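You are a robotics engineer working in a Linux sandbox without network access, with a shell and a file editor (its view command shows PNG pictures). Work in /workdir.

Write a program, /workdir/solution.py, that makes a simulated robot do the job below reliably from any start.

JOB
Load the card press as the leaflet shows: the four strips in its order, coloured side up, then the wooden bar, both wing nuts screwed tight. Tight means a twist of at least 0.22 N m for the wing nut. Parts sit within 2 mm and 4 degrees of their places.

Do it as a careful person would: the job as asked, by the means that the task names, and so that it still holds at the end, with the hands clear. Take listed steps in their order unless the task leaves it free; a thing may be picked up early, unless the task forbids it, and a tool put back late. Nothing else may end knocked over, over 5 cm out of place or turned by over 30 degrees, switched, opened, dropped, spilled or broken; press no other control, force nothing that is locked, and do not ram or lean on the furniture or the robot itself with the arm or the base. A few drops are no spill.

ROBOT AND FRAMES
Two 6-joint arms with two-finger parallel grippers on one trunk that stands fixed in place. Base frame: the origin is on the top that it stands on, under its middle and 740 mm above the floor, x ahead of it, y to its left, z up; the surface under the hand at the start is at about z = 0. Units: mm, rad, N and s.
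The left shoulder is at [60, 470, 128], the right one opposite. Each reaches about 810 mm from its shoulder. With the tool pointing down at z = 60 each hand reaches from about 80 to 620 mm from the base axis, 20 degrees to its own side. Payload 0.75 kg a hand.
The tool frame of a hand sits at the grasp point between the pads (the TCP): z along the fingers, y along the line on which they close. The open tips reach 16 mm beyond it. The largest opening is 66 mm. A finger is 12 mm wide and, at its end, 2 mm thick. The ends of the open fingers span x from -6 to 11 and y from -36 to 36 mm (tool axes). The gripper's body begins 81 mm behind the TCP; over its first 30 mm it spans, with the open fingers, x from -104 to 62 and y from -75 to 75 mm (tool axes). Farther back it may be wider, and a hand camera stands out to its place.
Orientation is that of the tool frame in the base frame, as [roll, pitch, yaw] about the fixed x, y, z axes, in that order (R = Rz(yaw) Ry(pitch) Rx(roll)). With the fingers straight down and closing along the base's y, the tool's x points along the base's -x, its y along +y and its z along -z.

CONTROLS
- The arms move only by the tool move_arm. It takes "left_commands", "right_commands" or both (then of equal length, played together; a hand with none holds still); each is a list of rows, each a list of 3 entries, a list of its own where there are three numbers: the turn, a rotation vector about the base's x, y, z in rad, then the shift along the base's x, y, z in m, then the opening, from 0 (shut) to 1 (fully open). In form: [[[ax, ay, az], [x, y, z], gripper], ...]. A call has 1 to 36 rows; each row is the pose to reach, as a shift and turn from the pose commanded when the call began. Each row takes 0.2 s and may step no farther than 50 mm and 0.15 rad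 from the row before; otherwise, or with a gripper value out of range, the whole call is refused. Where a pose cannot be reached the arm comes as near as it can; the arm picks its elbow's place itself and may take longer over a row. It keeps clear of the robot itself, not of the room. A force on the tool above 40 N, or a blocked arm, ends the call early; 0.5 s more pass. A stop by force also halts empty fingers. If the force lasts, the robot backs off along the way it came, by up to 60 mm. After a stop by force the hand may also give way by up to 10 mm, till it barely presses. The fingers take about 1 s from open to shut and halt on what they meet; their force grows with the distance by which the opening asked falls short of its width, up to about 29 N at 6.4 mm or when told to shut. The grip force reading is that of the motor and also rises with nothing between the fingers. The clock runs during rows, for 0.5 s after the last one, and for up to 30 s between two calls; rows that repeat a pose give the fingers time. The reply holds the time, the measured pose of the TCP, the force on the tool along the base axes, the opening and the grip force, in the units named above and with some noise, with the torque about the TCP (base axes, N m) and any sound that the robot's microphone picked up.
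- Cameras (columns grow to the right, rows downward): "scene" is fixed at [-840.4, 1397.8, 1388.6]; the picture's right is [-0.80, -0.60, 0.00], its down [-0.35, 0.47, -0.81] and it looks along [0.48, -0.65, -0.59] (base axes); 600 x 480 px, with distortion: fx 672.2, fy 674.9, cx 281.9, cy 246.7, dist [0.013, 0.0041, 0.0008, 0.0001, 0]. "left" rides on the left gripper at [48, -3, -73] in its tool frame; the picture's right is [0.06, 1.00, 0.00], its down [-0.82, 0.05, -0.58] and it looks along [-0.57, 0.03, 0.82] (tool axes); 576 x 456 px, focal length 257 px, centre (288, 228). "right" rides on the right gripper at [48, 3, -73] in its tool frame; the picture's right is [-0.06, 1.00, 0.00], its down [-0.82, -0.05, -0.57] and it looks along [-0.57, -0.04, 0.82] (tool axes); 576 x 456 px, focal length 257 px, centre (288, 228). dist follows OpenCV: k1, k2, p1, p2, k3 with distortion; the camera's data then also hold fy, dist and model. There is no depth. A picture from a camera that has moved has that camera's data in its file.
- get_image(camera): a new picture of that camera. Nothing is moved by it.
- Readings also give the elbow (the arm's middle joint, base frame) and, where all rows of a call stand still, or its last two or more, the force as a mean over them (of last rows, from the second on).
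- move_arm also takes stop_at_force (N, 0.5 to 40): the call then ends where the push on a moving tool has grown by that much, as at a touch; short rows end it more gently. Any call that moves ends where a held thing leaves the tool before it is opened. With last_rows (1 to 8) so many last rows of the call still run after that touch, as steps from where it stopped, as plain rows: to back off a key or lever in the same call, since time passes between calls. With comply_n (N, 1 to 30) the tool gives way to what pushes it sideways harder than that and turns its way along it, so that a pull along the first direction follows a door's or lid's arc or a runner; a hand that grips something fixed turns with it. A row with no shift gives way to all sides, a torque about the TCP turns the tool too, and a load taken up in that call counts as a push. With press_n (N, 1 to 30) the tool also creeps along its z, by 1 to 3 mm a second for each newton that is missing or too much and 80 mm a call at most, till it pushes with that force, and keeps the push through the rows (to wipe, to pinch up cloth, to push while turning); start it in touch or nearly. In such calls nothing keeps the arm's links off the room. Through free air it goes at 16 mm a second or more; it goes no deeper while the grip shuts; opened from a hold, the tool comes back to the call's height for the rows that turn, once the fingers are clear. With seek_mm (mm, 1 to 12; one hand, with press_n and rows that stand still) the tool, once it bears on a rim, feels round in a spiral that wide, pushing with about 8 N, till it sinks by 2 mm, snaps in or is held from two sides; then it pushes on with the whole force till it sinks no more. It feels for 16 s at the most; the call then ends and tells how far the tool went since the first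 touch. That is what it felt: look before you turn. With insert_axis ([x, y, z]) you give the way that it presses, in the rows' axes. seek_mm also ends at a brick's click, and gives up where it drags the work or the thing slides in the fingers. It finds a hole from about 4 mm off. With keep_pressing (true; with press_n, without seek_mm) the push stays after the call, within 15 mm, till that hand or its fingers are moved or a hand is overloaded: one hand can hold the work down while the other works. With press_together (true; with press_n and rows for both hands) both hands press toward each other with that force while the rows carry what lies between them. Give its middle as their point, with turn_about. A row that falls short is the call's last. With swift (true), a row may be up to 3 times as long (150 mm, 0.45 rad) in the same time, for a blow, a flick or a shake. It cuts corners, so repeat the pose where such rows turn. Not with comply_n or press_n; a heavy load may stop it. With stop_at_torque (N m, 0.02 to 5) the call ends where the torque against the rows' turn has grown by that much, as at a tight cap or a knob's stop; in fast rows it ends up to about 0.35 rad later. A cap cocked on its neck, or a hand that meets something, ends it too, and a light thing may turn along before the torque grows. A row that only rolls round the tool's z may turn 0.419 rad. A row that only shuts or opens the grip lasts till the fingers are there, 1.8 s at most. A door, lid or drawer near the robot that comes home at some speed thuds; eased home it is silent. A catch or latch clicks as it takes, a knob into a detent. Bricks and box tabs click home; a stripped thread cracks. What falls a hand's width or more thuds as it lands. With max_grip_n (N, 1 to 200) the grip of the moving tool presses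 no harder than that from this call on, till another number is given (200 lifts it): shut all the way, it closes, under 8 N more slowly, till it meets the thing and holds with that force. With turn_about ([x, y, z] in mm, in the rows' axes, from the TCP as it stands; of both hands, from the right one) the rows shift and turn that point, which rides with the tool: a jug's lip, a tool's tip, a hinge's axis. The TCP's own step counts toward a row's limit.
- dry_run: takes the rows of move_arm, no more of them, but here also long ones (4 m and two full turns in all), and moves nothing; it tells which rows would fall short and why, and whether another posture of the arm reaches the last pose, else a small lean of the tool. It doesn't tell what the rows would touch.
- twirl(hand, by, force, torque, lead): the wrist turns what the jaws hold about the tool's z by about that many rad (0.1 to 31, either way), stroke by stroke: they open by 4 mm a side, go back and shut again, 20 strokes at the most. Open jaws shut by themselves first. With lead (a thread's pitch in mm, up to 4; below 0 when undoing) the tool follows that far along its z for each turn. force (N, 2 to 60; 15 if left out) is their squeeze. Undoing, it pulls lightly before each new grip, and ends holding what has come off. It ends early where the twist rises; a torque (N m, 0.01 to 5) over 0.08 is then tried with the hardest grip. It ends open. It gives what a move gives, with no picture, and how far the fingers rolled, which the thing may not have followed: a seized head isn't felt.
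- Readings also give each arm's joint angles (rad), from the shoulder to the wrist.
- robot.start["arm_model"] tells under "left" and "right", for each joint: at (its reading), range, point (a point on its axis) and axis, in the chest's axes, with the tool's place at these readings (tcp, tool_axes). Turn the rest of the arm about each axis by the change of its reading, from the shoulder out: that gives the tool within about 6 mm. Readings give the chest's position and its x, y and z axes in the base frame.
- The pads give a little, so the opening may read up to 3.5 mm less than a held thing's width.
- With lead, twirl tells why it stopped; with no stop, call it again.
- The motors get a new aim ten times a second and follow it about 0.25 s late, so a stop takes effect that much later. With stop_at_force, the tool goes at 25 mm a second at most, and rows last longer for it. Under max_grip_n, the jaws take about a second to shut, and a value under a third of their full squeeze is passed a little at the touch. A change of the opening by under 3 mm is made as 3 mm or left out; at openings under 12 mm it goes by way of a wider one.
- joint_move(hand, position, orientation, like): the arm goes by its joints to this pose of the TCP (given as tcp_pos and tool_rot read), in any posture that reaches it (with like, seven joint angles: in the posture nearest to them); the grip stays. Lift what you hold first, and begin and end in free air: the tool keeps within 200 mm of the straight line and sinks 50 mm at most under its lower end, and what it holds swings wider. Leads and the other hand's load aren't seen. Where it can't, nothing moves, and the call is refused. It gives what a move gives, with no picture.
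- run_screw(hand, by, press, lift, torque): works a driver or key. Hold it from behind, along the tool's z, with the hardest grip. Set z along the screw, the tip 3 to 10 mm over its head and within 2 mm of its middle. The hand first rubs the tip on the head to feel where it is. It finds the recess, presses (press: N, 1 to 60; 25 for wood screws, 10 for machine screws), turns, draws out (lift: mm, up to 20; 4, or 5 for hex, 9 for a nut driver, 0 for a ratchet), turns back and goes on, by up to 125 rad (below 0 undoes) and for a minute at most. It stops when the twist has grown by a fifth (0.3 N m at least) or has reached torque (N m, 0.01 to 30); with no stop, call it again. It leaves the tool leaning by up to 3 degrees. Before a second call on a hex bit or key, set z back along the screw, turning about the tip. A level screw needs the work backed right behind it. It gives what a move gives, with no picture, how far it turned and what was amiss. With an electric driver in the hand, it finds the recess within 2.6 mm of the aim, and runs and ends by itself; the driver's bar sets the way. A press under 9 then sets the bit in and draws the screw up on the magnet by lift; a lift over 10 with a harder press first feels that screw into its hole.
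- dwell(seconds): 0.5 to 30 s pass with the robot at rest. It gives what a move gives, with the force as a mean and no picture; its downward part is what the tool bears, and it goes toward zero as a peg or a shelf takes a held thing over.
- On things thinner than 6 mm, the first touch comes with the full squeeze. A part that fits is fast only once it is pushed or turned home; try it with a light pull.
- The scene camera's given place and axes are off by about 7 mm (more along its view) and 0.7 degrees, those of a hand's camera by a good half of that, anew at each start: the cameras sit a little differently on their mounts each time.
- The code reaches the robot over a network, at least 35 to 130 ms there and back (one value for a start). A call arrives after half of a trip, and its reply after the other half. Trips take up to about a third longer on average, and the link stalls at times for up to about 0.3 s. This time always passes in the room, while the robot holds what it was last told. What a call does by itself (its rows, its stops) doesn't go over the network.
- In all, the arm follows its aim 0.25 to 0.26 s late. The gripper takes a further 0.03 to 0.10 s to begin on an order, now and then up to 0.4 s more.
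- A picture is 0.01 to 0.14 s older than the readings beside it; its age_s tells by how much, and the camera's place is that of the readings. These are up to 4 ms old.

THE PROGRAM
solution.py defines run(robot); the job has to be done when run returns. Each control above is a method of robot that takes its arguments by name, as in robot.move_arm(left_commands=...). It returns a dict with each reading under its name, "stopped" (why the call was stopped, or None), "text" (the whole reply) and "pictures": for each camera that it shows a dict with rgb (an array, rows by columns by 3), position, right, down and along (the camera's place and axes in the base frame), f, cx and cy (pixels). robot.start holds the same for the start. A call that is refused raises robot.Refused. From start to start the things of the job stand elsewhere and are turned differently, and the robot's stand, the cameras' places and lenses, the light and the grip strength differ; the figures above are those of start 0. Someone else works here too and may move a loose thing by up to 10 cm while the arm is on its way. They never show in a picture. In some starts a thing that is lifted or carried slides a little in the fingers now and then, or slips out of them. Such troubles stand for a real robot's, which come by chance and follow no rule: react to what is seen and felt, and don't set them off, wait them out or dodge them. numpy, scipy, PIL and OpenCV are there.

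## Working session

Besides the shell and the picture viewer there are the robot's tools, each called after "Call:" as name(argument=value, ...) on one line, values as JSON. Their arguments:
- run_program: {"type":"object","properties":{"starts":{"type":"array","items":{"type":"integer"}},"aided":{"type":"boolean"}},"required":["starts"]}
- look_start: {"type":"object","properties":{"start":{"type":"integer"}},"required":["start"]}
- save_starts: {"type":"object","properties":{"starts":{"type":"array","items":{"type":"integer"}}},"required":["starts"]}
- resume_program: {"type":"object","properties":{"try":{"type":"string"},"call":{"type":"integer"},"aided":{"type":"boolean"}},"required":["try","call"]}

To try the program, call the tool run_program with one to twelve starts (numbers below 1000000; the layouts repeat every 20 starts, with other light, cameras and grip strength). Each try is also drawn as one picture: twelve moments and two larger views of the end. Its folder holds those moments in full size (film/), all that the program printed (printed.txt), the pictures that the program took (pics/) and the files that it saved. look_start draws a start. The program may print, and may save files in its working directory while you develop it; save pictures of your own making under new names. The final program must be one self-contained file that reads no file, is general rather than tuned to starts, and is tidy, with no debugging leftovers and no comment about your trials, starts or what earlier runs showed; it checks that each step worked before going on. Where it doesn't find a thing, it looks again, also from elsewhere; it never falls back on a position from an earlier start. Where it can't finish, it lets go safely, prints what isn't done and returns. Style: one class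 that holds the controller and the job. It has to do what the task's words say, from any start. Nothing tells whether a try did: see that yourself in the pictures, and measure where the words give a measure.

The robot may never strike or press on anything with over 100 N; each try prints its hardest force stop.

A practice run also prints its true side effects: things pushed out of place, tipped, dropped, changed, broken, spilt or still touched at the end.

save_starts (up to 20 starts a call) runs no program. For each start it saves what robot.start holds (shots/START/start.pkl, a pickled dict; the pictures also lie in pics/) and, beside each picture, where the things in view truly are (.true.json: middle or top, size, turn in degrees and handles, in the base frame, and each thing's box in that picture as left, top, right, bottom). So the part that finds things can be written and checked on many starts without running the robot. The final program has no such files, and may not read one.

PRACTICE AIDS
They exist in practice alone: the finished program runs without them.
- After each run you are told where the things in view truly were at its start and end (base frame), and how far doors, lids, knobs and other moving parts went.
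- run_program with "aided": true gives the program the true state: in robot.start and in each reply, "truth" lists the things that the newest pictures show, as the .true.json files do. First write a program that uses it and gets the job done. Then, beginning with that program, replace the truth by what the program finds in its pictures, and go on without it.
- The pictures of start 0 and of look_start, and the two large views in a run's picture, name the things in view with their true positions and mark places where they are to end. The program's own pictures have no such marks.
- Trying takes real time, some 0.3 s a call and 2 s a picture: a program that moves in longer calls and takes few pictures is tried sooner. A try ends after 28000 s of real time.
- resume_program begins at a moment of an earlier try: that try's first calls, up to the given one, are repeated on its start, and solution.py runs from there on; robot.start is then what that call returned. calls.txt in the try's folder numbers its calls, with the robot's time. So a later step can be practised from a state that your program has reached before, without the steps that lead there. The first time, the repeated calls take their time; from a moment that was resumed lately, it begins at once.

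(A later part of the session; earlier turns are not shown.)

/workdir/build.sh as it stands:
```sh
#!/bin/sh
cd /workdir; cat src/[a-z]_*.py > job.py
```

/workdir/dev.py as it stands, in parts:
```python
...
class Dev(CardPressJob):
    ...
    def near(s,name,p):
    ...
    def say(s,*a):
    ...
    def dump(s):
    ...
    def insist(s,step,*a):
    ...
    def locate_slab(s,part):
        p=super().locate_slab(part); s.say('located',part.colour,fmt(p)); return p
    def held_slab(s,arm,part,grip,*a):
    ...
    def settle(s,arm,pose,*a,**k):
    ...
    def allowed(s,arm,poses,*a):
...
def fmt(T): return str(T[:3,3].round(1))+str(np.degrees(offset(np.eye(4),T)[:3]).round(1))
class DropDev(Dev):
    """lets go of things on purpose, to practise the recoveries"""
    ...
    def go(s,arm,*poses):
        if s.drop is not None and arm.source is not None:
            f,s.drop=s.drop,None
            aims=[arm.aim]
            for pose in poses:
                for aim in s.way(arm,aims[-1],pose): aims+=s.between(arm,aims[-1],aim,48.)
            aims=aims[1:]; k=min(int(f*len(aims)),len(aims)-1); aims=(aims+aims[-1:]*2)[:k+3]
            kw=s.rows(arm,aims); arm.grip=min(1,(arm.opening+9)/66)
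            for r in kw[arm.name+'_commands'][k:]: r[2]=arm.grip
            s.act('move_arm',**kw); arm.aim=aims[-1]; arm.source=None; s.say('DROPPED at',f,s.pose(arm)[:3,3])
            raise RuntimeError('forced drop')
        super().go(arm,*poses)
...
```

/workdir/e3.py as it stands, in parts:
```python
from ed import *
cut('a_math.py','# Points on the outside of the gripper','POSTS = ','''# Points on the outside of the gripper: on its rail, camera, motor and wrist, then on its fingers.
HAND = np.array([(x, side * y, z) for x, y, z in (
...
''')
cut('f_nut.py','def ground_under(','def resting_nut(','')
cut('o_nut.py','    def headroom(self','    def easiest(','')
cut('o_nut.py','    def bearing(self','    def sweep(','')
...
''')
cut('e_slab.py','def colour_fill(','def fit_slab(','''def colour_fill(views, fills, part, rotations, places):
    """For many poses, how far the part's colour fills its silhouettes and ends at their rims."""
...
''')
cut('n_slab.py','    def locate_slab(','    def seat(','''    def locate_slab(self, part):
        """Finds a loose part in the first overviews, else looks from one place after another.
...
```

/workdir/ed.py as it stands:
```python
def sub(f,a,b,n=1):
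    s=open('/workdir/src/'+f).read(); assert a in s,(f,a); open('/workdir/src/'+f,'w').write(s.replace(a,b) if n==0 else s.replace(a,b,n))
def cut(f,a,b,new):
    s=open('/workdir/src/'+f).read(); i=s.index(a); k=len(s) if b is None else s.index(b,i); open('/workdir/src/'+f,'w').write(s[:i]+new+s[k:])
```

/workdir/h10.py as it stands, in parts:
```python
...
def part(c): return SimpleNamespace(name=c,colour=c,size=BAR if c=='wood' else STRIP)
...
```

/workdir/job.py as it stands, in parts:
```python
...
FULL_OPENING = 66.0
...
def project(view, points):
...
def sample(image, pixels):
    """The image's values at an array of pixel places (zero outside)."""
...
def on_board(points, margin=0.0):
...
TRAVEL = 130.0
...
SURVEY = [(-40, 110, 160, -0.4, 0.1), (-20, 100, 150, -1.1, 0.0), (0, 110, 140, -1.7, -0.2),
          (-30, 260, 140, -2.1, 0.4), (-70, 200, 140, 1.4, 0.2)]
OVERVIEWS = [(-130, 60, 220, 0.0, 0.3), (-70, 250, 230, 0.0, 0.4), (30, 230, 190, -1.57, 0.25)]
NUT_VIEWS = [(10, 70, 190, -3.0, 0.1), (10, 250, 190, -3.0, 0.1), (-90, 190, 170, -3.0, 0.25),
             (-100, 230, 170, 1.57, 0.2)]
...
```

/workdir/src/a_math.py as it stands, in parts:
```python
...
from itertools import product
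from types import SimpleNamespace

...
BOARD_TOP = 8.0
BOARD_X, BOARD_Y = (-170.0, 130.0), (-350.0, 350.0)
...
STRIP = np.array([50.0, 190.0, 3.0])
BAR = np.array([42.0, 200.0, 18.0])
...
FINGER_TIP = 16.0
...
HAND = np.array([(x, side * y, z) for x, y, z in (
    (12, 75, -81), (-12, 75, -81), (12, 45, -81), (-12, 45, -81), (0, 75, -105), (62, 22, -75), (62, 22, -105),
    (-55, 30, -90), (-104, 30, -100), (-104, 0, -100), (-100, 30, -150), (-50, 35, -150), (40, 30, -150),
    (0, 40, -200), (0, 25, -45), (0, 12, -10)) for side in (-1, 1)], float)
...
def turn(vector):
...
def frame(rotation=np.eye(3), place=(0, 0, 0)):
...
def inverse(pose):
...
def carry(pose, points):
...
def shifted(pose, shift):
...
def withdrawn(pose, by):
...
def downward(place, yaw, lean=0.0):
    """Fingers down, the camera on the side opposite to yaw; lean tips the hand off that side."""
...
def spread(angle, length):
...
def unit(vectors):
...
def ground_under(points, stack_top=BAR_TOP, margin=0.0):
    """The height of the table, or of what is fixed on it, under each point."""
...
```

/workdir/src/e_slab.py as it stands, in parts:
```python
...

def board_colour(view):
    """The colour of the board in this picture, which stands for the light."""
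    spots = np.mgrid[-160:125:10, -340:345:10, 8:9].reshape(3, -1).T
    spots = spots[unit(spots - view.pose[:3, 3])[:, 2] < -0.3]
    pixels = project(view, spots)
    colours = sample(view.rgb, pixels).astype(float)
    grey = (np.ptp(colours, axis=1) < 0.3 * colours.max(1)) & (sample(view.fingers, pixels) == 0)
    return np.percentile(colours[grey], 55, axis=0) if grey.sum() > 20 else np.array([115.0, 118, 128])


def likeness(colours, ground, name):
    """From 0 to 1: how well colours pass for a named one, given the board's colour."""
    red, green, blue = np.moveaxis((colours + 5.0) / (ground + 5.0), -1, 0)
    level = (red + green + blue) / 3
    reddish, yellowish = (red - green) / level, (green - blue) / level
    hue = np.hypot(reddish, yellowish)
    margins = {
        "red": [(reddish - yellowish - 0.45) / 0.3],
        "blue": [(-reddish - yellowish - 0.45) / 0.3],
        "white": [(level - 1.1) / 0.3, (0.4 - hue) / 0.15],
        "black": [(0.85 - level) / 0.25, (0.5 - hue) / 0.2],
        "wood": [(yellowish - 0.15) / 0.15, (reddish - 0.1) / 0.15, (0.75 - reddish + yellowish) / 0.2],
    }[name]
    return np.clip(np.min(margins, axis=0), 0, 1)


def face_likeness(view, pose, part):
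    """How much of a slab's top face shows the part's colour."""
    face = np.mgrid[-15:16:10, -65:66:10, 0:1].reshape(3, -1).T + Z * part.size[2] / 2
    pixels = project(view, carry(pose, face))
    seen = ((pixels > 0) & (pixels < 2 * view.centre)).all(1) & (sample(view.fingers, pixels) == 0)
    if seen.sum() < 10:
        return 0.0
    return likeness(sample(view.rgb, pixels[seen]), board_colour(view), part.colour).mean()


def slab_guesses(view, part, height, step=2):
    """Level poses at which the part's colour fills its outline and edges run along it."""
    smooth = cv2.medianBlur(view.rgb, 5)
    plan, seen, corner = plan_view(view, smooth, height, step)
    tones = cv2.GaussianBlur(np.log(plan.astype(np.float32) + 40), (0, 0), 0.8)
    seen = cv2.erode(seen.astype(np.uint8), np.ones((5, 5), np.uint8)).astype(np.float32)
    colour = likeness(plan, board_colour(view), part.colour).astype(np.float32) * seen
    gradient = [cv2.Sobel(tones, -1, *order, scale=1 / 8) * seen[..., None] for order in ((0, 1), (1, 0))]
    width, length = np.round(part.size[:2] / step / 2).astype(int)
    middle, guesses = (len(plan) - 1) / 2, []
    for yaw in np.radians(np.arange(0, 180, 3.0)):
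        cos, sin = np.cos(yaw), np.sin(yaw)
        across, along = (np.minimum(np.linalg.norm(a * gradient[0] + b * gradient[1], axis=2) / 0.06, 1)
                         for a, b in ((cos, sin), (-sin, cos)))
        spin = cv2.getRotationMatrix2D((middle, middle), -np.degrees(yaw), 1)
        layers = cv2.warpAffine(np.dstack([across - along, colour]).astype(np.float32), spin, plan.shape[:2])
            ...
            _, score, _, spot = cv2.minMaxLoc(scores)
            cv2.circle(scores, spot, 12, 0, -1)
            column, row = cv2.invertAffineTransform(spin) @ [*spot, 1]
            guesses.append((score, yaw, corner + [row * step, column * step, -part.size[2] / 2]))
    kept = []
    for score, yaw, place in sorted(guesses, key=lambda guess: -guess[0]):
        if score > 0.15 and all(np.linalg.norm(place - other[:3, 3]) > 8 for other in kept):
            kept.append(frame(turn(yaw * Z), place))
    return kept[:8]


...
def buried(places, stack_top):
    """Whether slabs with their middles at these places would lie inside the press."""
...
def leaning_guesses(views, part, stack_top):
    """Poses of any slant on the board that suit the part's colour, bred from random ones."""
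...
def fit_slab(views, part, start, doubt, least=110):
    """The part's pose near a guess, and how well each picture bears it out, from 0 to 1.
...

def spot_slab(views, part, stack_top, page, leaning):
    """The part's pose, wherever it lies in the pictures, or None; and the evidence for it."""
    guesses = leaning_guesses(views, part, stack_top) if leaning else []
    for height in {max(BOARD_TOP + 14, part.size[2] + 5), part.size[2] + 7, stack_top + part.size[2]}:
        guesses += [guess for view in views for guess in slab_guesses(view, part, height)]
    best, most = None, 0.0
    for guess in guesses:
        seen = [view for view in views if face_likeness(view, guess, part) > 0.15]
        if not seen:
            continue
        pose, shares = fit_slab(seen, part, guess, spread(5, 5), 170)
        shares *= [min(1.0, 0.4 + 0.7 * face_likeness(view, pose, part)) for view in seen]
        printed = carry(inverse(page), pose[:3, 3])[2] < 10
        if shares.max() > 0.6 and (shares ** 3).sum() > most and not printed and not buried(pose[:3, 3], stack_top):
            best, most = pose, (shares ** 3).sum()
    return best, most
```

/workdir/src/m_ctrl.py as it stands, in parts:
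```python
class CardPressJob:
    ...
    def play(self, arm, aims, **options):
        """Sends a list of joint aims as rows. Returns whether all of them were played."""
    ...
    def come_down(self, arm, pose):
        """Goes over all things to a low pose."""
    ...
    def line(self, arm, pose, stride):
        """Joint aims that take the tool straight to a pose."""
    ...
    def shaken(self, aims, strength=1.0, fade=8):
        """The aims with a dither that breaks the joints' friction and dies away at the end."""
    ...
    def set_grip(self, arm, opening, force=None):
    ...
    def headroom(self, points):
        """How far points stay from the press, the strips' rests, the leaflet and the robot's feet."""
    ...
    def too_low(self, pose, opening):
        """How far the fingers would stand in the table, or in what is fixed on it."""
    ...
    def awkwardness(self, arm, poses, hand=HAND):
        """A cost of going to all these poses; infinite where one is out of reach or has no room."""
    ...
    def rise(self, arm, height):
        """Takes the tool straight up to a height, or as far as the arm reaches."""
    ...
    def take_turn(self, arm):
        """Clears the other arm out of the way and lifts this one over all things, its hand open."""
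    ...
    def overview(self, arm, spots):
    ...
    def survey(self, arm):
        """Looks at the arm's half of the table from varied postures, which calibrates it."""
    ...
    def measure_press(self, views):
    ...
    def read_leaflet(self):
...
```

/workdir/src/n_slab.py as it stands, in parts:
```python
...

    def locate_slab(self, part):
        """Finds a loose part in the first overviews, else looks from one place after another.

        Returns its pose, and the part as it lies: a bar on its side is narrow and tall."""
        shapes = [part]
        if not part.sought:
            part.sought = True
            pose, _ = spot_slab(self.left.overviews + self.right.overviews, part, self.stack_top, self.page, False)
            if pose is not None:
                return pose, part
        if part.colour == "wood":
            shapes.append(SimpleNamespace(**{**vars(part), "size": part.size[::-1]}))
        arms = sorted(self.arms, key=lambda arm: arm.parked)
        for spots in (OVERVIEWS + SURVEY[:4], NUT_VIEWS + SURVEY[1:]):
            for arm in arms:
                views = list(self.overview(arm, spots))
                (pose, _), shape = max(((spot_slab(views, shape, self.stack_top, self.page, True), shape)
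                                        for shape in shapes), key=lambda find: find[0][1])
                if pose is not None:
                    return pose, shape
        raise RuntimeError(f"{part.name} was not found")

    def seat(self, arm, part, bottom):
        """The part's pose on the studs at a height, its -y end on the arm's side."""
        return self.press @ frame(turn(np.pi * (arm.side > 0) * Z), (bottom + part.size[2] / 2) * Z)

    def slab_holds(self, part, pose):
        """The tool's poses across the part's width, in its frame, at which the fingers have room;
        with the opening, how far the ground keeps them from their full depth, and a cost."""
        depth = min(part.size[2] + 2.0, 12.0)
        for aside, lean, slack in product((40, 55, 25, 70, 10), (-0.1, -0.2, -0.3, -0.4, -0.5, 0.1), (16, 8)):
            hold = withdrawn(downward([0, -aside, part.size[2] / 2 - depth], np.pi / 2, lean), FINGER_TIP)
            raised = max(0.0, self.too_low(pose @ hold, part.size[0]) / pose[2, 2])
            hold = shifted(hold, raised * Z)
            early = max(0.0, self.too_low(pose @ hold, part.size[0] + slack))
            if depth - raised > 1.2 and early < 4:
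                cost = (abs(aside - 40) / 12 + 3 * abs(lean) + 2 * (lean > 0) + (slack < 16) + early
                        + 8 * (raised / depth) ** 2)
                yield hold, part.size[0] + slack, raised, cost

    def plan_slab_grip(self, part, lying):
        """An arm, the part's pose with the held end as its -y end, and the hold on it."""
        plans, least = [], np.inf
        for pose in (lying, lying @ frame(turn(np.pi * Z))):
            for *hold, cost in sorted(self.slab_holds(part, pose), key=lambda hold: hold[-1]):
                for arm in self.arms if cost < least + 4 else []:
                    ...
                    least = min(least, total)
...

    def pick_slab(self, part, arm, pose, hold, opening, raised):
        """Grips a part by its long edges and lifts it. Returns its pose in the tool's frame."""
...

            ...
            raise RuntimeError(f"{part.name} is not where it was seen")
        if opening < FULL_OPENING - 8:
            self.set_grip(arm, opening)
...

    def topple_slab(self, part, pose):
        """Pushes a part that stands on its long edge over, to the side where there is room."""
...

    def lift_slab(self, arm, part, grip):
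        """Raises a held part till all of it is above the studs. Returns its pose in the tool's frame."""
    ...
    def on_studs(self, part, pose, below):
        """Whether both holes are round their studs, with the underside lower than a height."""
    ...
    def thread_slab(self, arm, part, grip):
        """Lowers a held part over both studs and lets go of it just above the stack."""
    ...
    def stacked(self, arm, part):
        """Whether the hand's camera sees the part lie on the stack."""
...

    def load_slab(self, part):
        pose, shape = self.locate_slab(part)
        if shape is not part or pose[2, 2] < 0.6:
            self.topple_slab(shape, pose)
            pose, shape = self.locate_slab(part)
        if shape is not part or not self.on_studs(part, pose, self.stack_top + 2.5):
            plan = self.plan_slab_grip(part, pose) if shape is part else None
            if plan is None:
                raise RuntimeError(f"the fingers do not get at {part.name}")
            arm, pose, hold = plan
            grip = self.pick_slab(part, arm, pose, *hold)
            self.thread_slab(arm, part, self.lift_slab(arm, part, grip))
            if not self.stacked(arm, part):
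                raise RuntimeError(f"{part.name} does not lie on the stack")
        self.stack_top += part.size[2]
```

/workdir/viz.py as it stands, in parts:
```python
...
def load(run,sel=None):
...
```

View /workdir/v/a.png

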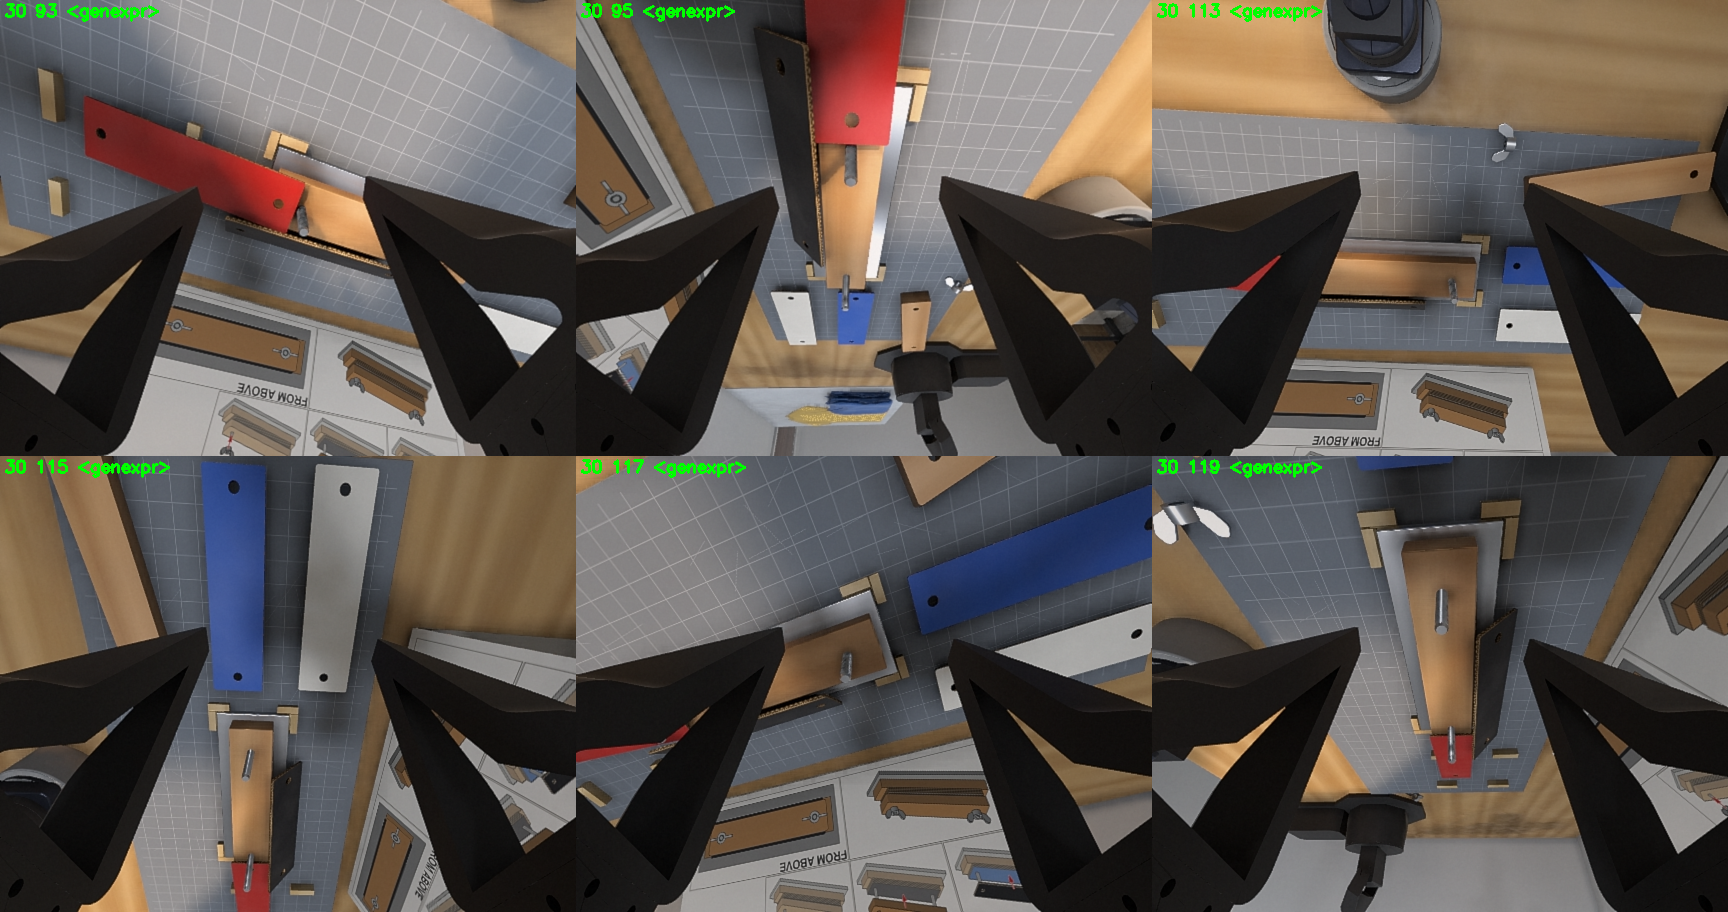

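```bash
cd /workdir; cat > e4.py <<'E'
from ed import *
cut('e_slab.py','def board_colour(','def likeness(','''def board_colour(view, near=None):
    """The colour of the board in this picture, or of its part near a place; it stands for the light."""
    spots = np.mgrid[-160:125:10, -340:345:10, 8:9].reshape(3, -1).T
    pixels = project(view, spots)
    colours = sample(view.rgb, pixels).astype(float)
    grey = ((np.ptp(colours, axis=1) < 0.3 * colours.max(1)) & (sample(view.fingers, pixels) == 0)
            & (unit(spots - view.pose[:3, 3])[:, 2] < -0.3))
    colours = colours[grey]
    if near is not None:
        colours = colours[np.argsort(np.linalg.norm(spots[grey] - near, axis=1))[:350]]
    return np.percentile(colours, 50, axis=0) if len(colours) > 20 else np.array([115.0, 118, 128])


''')
sub('e_slab.py','pixels[seen]), board_colour(view), part.colour)','pixels[seen]), board_colour(view, pose[:3, 3]), part.colour)')
cut('e_slab.py','def spot_slab(',None,'''def spot_slab(views, part, stack_top, guesses=()):
    """The evidence that the pictures show the part, and its pose there; or zero and None."""
    def weigh(guess):
        seen = [view for view in views if face_likeness(view, guess, part) > 0.15]
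        if not seen:
            return 0.0, None
        pose, shares = fit_slab(seen, part, guess, spread(5, 5), 170)
        shares *= [min(1.0, 0.4 + 0.7 * face_likeness(view, pose, part)) for view in seen]
        if shares.max() < 0.6 or pose[0, 3] > BOARD_X[1] or buried(pose[:3, 3], stack_top):
            return 0.0, None
        return (shares ** 3).sum(), pose

    guesses = [*guesses] + [guess for height in (max(part.size[2], 18) + 3, part.size[2] + BOARD_TOP)
                            for view in views for guess in slab_guesses(view, part, height)[:5]]
    best = max(map(weigh, guesses), key=itemgetter(0), default=(0.0, None))
    slid = [best[1] @ frame(place=slide * Y) for slide in (-30, -20, -10, 10, 20, 30) if best[0]]
    return max([best, *map(weigh, slid)], key=itemgetter(0))
''')
sub('e_slab.py','return kept[:8]','return kept[:5]')
sub('e_slab.py','slab_guesses(view, part, height)[:5]]','slab_guesses(view, part, height)]')
sub('a_math.py','from types import','from operator import itemgetter\nfrom types import')
cut('n_slab.py','    def locate_slab(','    def seat(','''    def locate_slab(self, part):
        """Finds a loose part in the first overviews, else looks from one place after another.

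        Returns its pose, and the part as it lies: a bar on its side is narrow and tall."""
        if not part.sought:
            part.sought = True
            evidence, pose = spot_slab(self.left.overviews + self.right.overviews, part, self.stack_top)
            if evidence:
                return pose, part
        shapes = [part] + [SimpleNamespace(**{**vars(part), "size": BAR[::-1]})] * (part.size is BAR)
        arms = sorted(self.arms, key=lambda arm: arm.parked)
        for spots, arm in product((OVERVIEWS + SURVEY[:4], NUT_VIEWS + SURVEY[1:]), arms):
            views, finds = list(self.overview(arm, spots)), []
            for shape in shapes:
                guesses = leaning_guesses(views, shape, self.stack_top) + [self.seat(arm, shape, self.stack_top)]
                finds.append((*spot_slab(views, shape, self.stack_top, guesses), shape))
            evidence, pose, shape = max(finds, key=itemgetter(0))
            if evidence:
                return pose, shape
        raise RuntimeError(f"{part.name} was not found")

''')
cut('n_slab.py','    def topple_slab(','    def lift_slab(','''    def drag_slab(self, part, pose):
        """Presses the shut fingers on a part that they cannot get round, and draws it aside,
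        so that it comes to lie flat."""
        top, across = carry(pose, part.size[2] / 2 * Z), unit(np.cross(pose[:3, 1], Z))
        plans = []
        for way, aside in product((across, -across), (0, -40, 40)):
            spot = top + aside * pose[:3, 1]
            tips = spot + np.outer([0, 0, 12, 28, 50], way)
            tips[:, 2] = np.r_[spot[2] + np.array([10, -3, -3]), ground_under(tips[3:], self.stack_top) + min(part.size) - 3]
            landing = (top + 45 * way + np.outer([-90, -45, 0, 45, 90], pose[:3, 1])) * [1, 1, 0] + 15 * Z
            cost = abs(aside) / 20 + max(0, 30 - self.headroom(landing)) / 3 + (~on_board(landing)).mean()
            for arm, yaw in product(self.arms, np.arange(8) * np.pi / 4):
                tools = [withdrawn(downward(tip, yaw), FINGER_TIP) for tip in tips]
                plans.append((cost + self.awkwardness(arm, tools[1::3], HAND[:-2]), arm, tools))
        for cost, arm, tools in sorted(plans, key=itemgetter(0))[:12]:
            if np.isfinite(cost) and self.allowed(arm, [shifted(tools[0], 30 * Z), tools[1], tools[-1]]):
                self.take_turn(arm)
                self.set_grip(arm, 0, 10)
                self.come_down(arm, shifted(tools[0], 30 * Z))
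                self.settle(arm, tools[0], 1.5, 2)
                for tool in tools[1:]:
                    self.play(arm, self.shaken(self.line(arm, tool, 2.0), 0.7, 3))
                self.rise(arm, TRAVEL)
                return
        raise RuntimeError(f"{part.name} is out of reach")

''')
cut('n_slab.py','    def load_slab(',None,'''    def load_slab(self, part):
        pose, shape = self.locate_slab(part)
        if shape is not part or not self.on_studs(part, pose, self.stack_top + 2.5):
            plan = self.plan_slab_grip(part, pose) if shape is part and pose[2, 2] > 0.6 else None
            if plan is None:
                self.drag_slab(shape, pose)
                raise RuntimeError(f"{part.name} had to be laid flat first")
            arm, pose, hold = plan
            grip = self.pick_slab(part, arm, pose, *hold)
            self.thread_slab(arm, part, self.lift_slab(arm, part, grip))
            if not self.stacked(arm, part):
                raise RuntimeError(f"{part.name} does not lie on the stack")
        self.stack_top += part.size[2]
''')
for f in ('n_slab.py','o_nut.py','f_nut.py'):
    s=open('src/'+f).read()
    for w in ('plan','fit','guess'): s=s.replace('key=lambda %s: %s[0]'%(w,w),'key=itemgetter(0)')
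    open('src/'+f,'w').write(s)
sub('n_slab.py','key=lambda hold: hold[-1]','key=itemgetter(-1)')
s=open('dev.py').read()
s=s.replace("p=super().locate_slab(part); s.say('located',part.colour,fmt(p)); return p","p=super().locate_slab(part); s.say('located',part.colour,p[1].size[0],fmt(p[0]),'truth',s.near('bar' if part.colour=='wood' else 'strip',p[0][:3,3])); return p\n    def pick_slab(s,part,arm,pose,hold,opening,raised):\n        s.say(' hold',arm.name,carry(hold,16*Z).round(1),'lean %.1f'%np.arcsin(hold[1,2]),opening,'raised %.1f'%raised); g=super().pick_slab(part,arm,pose,hold,opening,raised); s.say(' gripped',carry(inverse(g),16*Z).round(1),arm.opening,arm.force); return g\n    def drag_slab(s,part,pose):\n        super().drag_slab(part,pose); s.say(' dragged')")
s=s.replace("            aims=[arm.aim]\n","            aims=[arm.aim]\n            if f<0:\n                p=s.pose(arm); poses=[shifted(p@frame(turn(np.sign(s.dice.normal())*1.0*X)),-25*Z)]; f=1\n",1)
open('dev.py','w').write(s)
E
python3 e4.py; ./build.sh
cat > d2.py <<'E'
import sys; sys.path.insert(0,'/workdir')
from dev import *
def run(robot):
    j=DropDev(robot); j.dice=rng=np.random.default_rng(int(abs(robot.start['left_tcp_pos'][0]*10)))
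    try:
        j.measure_press([v for a in j.arms for v in j.survey(a)]); order=j.read_leaflet()
        for colour,size,sq in [(c,STRIP,9) for c in order]+[('wood',BAR,25)]:
            j.drop=rng.uniform(0.15,1.0) if colour!='wood' else rng.choice([-1,rng.uniform(.55,1)])
            j.insist(j.load_slab,SimpleNamespace(name=colour,colour=colour,size=size,squeeze=sq,sought=False))
        j.say('ALL STACKED')
    except RuntimeError as e: j.say('GAVE UP',e)
    finally: j.dump()
E
cp d2.py solution.py; sed -i 's/pose,ev=spot_slab(V,p,48 if c==.wood. else 36,j.page,True)/st=48 if c=="wood" else 36; ev,pose=spot_slab(V,p,st,leaning_guesses(V,p,st))/' h10.py; python3 h10.py 029_start3{0,1,5} | cut -c1-130
```

```text
30 65 red 9.9s 2.20 [   2. -179.   25.] tilt 10 | true [   2. -179.   25.] 10 | 1.4s ('right', array([  0. , -40. ,  -3.5]), 0.1, 
30 86 black 9.5s 2.42 [ 42. -44.  27.] tilt 48 | true [ 42. -44.  27.] 47 | 0.0s None
30 109 white 9.1s 0.64 [ 73. 243.  20.] tilt 2 | true [ 73. 243.  20.] 0 | 1.5s ('left', array([  0. , -40. ,  -3.5]), 0.1, 66.0, 
30 132 wood 9.7s 0.90 [-132.  138.   20.] tilt 9 | true [-133.  138.   20.] 9 | 0.9s ('left', array([  0., -40.,  -3.]), 0.1, 58.0
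31 79 red 10.0s 1.67 [  31. -145.   27.] tilt 15 | true [  31. -145.   28.] 16 | 1.7s ('right', array([  0. , -40. ,  -3.5]), 0.2,
31 102 black 9.8s 1.29 [  76. -189.   19.] tilt 1 | true [  76. -188.   20.] 0 | 1.8s ('right', array([  0. , -40. ,  -3.5]), 0.2,
31 127 blue 9.7s 1.84 [ 15. 156.  47.] tilt 22 | true [ 15. 156.  47.] 23 | 1.3s ('left', array([  0. , -40. ,  -3.5]), 0.1, 66.0,
31 141 wood 9.4s 0.35 [-154.  263.   17.] tilt 1 | true [-154.  264.   17.] 0 | 1.5s ('left', array([  0., -40.,  -3.]), 0.1, 58.0
35 66 blue 10.1s 2.45 [ 12. 155.  47.] tilt 24 | true [ 12. 155.  48.] 24 | 1.6s ('left', array([  0. , -40. ,  -3.5]), 0.1, 66.0,
35 89 red 9.7s 2.17 [   3. -185.   25.] tilt 9 | true [   4. -185.   25.] 9 | 1.2s ('right', array([  0. , -40. ,  -3.5]), 0.1, 66
35 112 white 9.0s 0.49 [ 77. 188.  20.] tilt 1 | true [ 77. 187.  20.] 0 | 1.2s ('left', array([  0. , -40. ,  -3.5]), 0.1, 66.0, 
35 133 wood none
```

```bash
cd /workdir; cat > e5.py <<'E'
from ed import *
cut('n_slab.py','        for aside, lean, slack in','    def plan_slab_grip(','''        for aside, lean, opening in product((40, 55, 25, 70, 10), (-0.1, -0.2, -0.3, -0.4, -0.5, 0.1),
                                            (FULL_OPENING, part.size[0] + 9)):
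            hold = withdrawn(downward([0, -aside, part.size[2] / 2 - depth], np.pi / 2, lean), FINGER_TIP)
            raised = max(0.0, self.too_low(pose @ hold, part.size[0]) / pose[2, 2])
            hold = shifted(hold, raised * Z)
            early = max(0.0, self.too_low(pose @ hold, opening))
            if depth - raised > 1.2 and early < 4:
                cost = (abs(aside - 40) / 12 + 3 * abs(lean) + 2 * (lean > 0) + (opening < FULL_OPENING) + early
                        + 8 * (raised / depth) ** 2)
                yield hold, opening, raised, cost

''')
sub('n_slab.py','if opening < FULL_OPENING - 8:','if opening < FULL_OPENING:')
E
python3 e5.py; ./build.sh; cat > h11.py <<'E'
from viz import *
V=load('029_start35',lambda v:133<v.n<=144 and v.kind[-1]=='<genexpr>'); p=SimpleNamespace(colour='wood',size=BAR); pose=frame(place=(-92,221,17))
for v in V:
    print(v.n,'%.2f'%face_likeness(v,pose,p),board_colour(v),board_colour(v,pose[:3,3]),fit_slab([v],p,pose,spread(1,1),170)[1])
    for h in (21,26): print('   ',[g[:3,3].round().tolist() for g in slab_guesses(v,p,h)])
print(fit_slab(V,p,pose,spread(5,5),170))
E
python3 h11.py
```

```text
135 0.99 [117. 126. 142.] [107. 116. 129.] [0.69]
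    [[-196.0, 235.0, 12.0], [9.0, 11.0, 12.0], [-196.0, 209.0, 12.0], [-241.0, 145.0, 12.0], [-3.0, 8.0, 12.0]]
    [[-194.0, 231.0, 17.0], [6.0, 9.0, 17.0], [-196.0, 209.0, 17.0], [-6.0, 14.0, 17.0], [-10.0, 24.0, 17.0]]
137 0.86 [127. 138. 152.] [127. 138. 153.] [0.69]
    [[-5.0, -105.0, 12.0], [4.0, -97.0, 12.0], [147.0, -105.0, 12.0], [9.0, -84.0, 12.0], [11.0, -105.0, 12.0]]
    [[-5.0, -100.0, 17.0], [4.0, -100.0, 17.0], [5.0, -91.0, 17.0], [145.0, -101.0, 17.0], [-1.0, -58.0, 17.0]]
139 0.73 [119. 128. 142.] [108.  116.  127.5] [0.55]
    [[137.0, -51.0, 12.0], [213.0, 81.0, 12.0], [229.0, 70.0, 12.0], [137.0, -79.0, 12.0], [206.0, 85.0, 12.0]]
    [[222.0, 73.0, 17.0], [247.0, 130.0, 17.0], [131.0, -51.0, 17.0], [200.0, 88.0, 17.0], [133.0, -75.0, 17.0]]
141 0.00 [127. 136. 151.] [139.  146.5 157.5] [0.39]
    [[6.0, -26.0, 12.0], [2.0, 0.0, 12.0], [-7.0, -94.0, 12.0], [14.0, -94.0, 12.0], [-4.0, -66.0, 12.0]]
    [[2.0, -20.0, 17.0], [6.0, 4.0, 17.0], [-7.0, -90.0, 17.0], [13.0, -93.0, 17.0], [7.0, -59.0, 17.0]]
(array([[  1.  ,   0.  ,   0.01, -92.23],
       [ -0.  ,   1.  ,  -0.  , 221.24],
       [ -0.01,   0.  ,   1.  ,  17.21],
       [  0.  ,   0.  ,   0.  ,   1.  ]]), array([0.69, 0.68, 0.53, 0.39]))
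```

```bash
cd /workdir; cat > e6.py <<'E'
from ed import *
sub('e_slab.py','''    colour = likeness(plan, board_colour(view), part.colour).astype(np.float32) * seen
''','''    x, y = np.indices(seen.shape) * step + corner[:2, None, None]
    free = (x < BOARD_X[1] + 15) & ((np.abs(x) > 40) | (np.abs(y) > 115))
    colour = likeness(plan, board_colour(view), part.colour).astype(np.float32) * seen * free
''')
sub('e_slab.py','return kept[:5]','return kept[:6]')
E
python3 e6.py; ./build.sh; python3 h11.py | head -9
```

```text
135 0.99 [117. 126. 142.] [107. 116. 129.] [0.69]
    [[-196.0, 235.0, 12.0], [-196.0, 209.0, 12.0], [-241.0, 145.0, 12.0], [-251.0, 155.0, 12.0], [-199.0, 243.0, 12.0], [-199.0, -146.0, 12.0]]
    [[-194.0, 231.0, 17.0], [-196.0, 207.0, 17.0], [-241.0, 145.0, 17.0], [-249.0, 156.0, 17.0], [-200.0, 239.0, 17.0], [-201.0, -145.0, 17.0]]
137 0.86 [127. 138. 152.] [127. 138. 153.] [0.69]
    [[-95.0, 225.0, 12.0], [147.0, -105.0, 12.0], [-180.0, 270.0, 12.0], [148.0, -77.0, 12.0], [-184.0, 235.0, 12.0], [145.0, -57.0, 12.0]]
    [[145.0, -101.0, 17.0], [-93.0, 225.0, 17.0], [146.0, -73.0, 17.0], [-174.0, 274.0, 17.0], [143.0, -51.0, 17.0], [-178.0, 233.0, 17.0]]
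139 0.73 [119. 128. 142.] [108.  116.  127.5] [0.55]
    [[137.0, -51.0, 12.0], [137.0, -79.0, 12.0], [126.0, -7.0, 12.0]]
    [[131.0, -51.0, 17.0], [133.0, -75.0, 17.0], [131.0, -26.0, 17.0], [122.0, -6.0, 17.0]]
```

Call:
run_program(starts=[30,31,32,33], aided=true)

```text
start 30: the program ran to its end; ended at 965 s after 423 calls; force stops 0; side effects: none; picture: runs/030_start30/film.png
truly, at the start (base frame, mm): card strip middle [224.0, -245.0, 20.0], turned -90.0 degrees; card strip middle [314.0, 235.0, 20.0], turned -90.0 degrees; card strip middle [224.0, 235.0, 20.0], turned -90.0 degrees; card strip middle [314.0, -245.0, 20.0], turned -90.0 degrees; press bar middle [119.0, 253.0, 17.0], turned -79.0 degrees; wing nut middle [81.0, 122.0, 16.0], turned -2.0 degrees; wing nut middle [156.0, -368.0, 8.0], turned -166.0 degrees; leaflet middle [491.0, -2.0, 133.0], turned -91.0 degrees; card press middle [239.0, -5.0, 43.0], turned -90.0 degrees; press board middle [219.0, -5.0, 9.0], turned -90.0 degrees
truly, at the end (base frame, mm): card strip middle [238.0, -5.0, 37.0], turned -90.0 degrees; card strip middle [238.0, -5.0, 40.0], turned -90.0 degrees; card strip middle [239.0, -4.0, 43.0], turned -90.0 degrees; card strip middle [240.0, -5.0, 46.0], turned -90.0 degrees; press bar middle [239.0, -6.0, 57.0], turned -90.0 degrees; wing nut middle [84.0, 122.0, 16.0], turned -2.0 degrees; wing nut middle [156.0, -368.0, 8.0], turned -166.0 degrees; card press middle [239.0, -5.0, 43.0], turned -90.0 degrees; press board middle [219.0, -5.0, 9.0], turned -90.0 degrees; leaflet middle [491.0, -2.0, 133.0], turned -91.0 degrees
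Trying again: forced drop
Trying again: the right hand was stopped in row 5 (right hand): the held thing left the tool; the commanded pose is now the measured one
Trying again: forced drop
Trying again: forced drop
Trying again: the right hand was stopped in row 5 (right hand): the held thing left the tool; the commanded pose is now the measured one
Trying again: forced drop
Trying again: the right hand was stopped in row 3 (right hand): the held thing left the tool; the commanded pose is now the measured one
Trying again: forced drop

start 31: the program ran to its end; ended at 1046 s after 429 calls; force stops 0; side effects: none; picture: runs/030_start31/film.png
truly, at the start (base frame, mm): card strip middle [374.0, -195.0, 20.0], turned -90.0 degrees; card strip middle [464.0, 285.0, 20.0], turned -90.0 degrees; card strip middle [374.0, 285.0, 20.0], turned -90.0 degrees; card strip middle [464.0, -195.0, 20.0], turned -90.0 degrees; press bar middle [235.0, 309.0, 17.0], turned -74.0 degrees; wing nut middle [248.0, -188.0, 16.0], turned 144.0 degrees; wing nut middle [206.0, -327.0, 8.0], turned -170.0 degrees; card press middle [389.0, 45.0, 43.0], turned -90.0 degrees; press board middle [369.0, 45.0, 9.0], turned -90.0 degrees; leaflet middle [641.0, 55.0, 133.0], turned -88.0 degrees
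truly, at the end (base frame, mm): card strip middle [388.0, 45.0, 37.0], turned -90.0 degrees; card strip middle [388.0, 46.0, 40.0], turned -90.0 degrees; card strip middle [387.0, 46.0, 43.0], turned -90.0 degrees; card strip middle [388.0, 45.0, 46.0], turned -90.0 degrees; press bar middle [388.0, 46.0, 57.0], turned -90.0 degrees; wing nut middle [250.0, -190.0, 16.0], turned 144.0 degrees; wing nut middle [206.0, -327.0, 8.0], turned -170.0 degrees; card press middle [388.0, 45.0, 43.0], turned -90.0 degrees; press board middle [369.0, 45.0, 9.0], turned -90.0 degrees; leaflet middle [641.0, 55.0, 133.0], turned -88.0 degrees
Trying again: forced drop
Trying again: red had to be laid flat first
Trying again: forced drop
Trying again: forced drop
Trying again: forced drop
Trying again: forced drop

start 32: the program ran to its end; ended at 805 s after 330 calls; force stops 0; side effects: none; picture: runs/030_start32/film.png
truly, at the start (base frame, mm): card strip middle [324.0, -245.0, 20.0], turned -90.0 degrees; card strip middle [414.0, 235.0, 20.0], turned -90.0 degrees; card strip middle [324.0, 235.0, 20.0], turned -90.0 degrees; card strip middle [414.0, -245.0, 20.0], turned -90.0 degrees; press bar middle [158.0, 207.0, 16.0], turned 29.0 degrees; wing nut middle [196.0, -138.0, 16.0], turned -71.0 degrees; wing nut middle [249.0, -331.0, 16.0], turned 150.0 degrees; card press middle [339.0, -5.0, 43.0], turned -90.0 degrees; press board middle [319.0, -5.0, 9.0], turned -90.0 degrees; leaflet middle [589.0, -17.0, 133.0], turned -91.0 degrees
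truly, at the end (base frame, mm): card strip middle [338.0, -5.0, 38.0], turned -90.0 degrees; card strip middle [373.0, 46.0, 31.0], turned -87.0 degrees; card strip middle [324.0, 235.0, 20.0], turned -90.0 degrees; card strip middle [435.0, -252.0, 19.0], turned -84.0 degrees; press bar middle [158.0, 207.0, 16.0], turned 29.0 degrees; wing nut middle [197.0, -140.0, 16.0], turned -70.0 degrees; wing nut middle [251.0, -332.0, 16.0], turned 150.0 degrees; card press middle [339.0, -5.0, 43.0], turned -90.0 degrees; press board middle [319.0, -5.0, 9.0], turned -90.0 degrees; leaflet middle [589.0, -17.0, 133.0], turned -91.0 degrees
Trying again: forced drop
Trying again: red was missed
Trying again: forced drop
Trying again: white had to be laid flat first
Trying again: white had to be laid flat first
Trying again: white had to be laid flat first
Trying again: white had to be laid flat first
Trying again: white had to be laid flat first
Trying again: white had to be laid flat first

start 33: the program ran to its end; ended at 838 s after 331 calls; force stops 0; side effects: none; picture: runs/030_start33/film.png
truly, at the start (base frame, mm): card strip middle [324.0, -145.0, 20.0], turned -90.0 degrees; card strip middle [414.0, 335.0, 20.0], turned -90.0 degrees; card strip middle [324.0, 335.0, 20.0], turned -90.0 degrees; card strip middle [414.0, -145.0, 20.0], turned -90.0 degrees; press bar middle [141.0, 278.0, 15.0], turned 8.0 degrees; wing nut middle [180.0, -80.0, 16.0], turned 151.0 degrees; wing nut middle [195.0, -251.0, 16.0], turned 62.0 degrees; card press middle [339.0, 95.0, 43.0], turned -90.0 degrees; press board middle [319.0, 95.0, 9.0], turned -90.0 degrees; leaflet middle [591.0, 101.0, 133.0], turned -88.0 degrees
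truly, at the end (base frame, mm): card strip middle [338.0, 95.0, 38.0], turned -90.0 degrees; card strip middle [379.0, 140.0, 26.0], turned -90.0 degrees; card strip middle [324.0, 335.0, 20.0], turned -90.0 degrees; card strip middle [414.0, -145.0, 20.0], turned -90.0 degrees; press bar middle [141.0, 278.0, 15.0], turned 8.0 degrees; wing nut middle [182.0, -81.0, 16.0], turned 151.0 degrees; wing nut middle [196.0, -249.0, 16.0], turned 62.0 degrees; card press middle [339.0, 95.0, 43.0], turned -90.0 degrees; press board middle [319.0, 95.0, 9.0], turned -90.0 degrees; leaflet middle [591.0, 101.0, 133.0], turned -88.0 degrees
Trying again: forced drop
Trying again: forced drop
Trying again: white had to be laid flat first
Trying again: white had to be laid flat first
Trying again: white had to be laid flat first
Trying again: white had to be laid flat first
Trying again: white had to be laid flat first
Trying again: white had to be laid flat first
```

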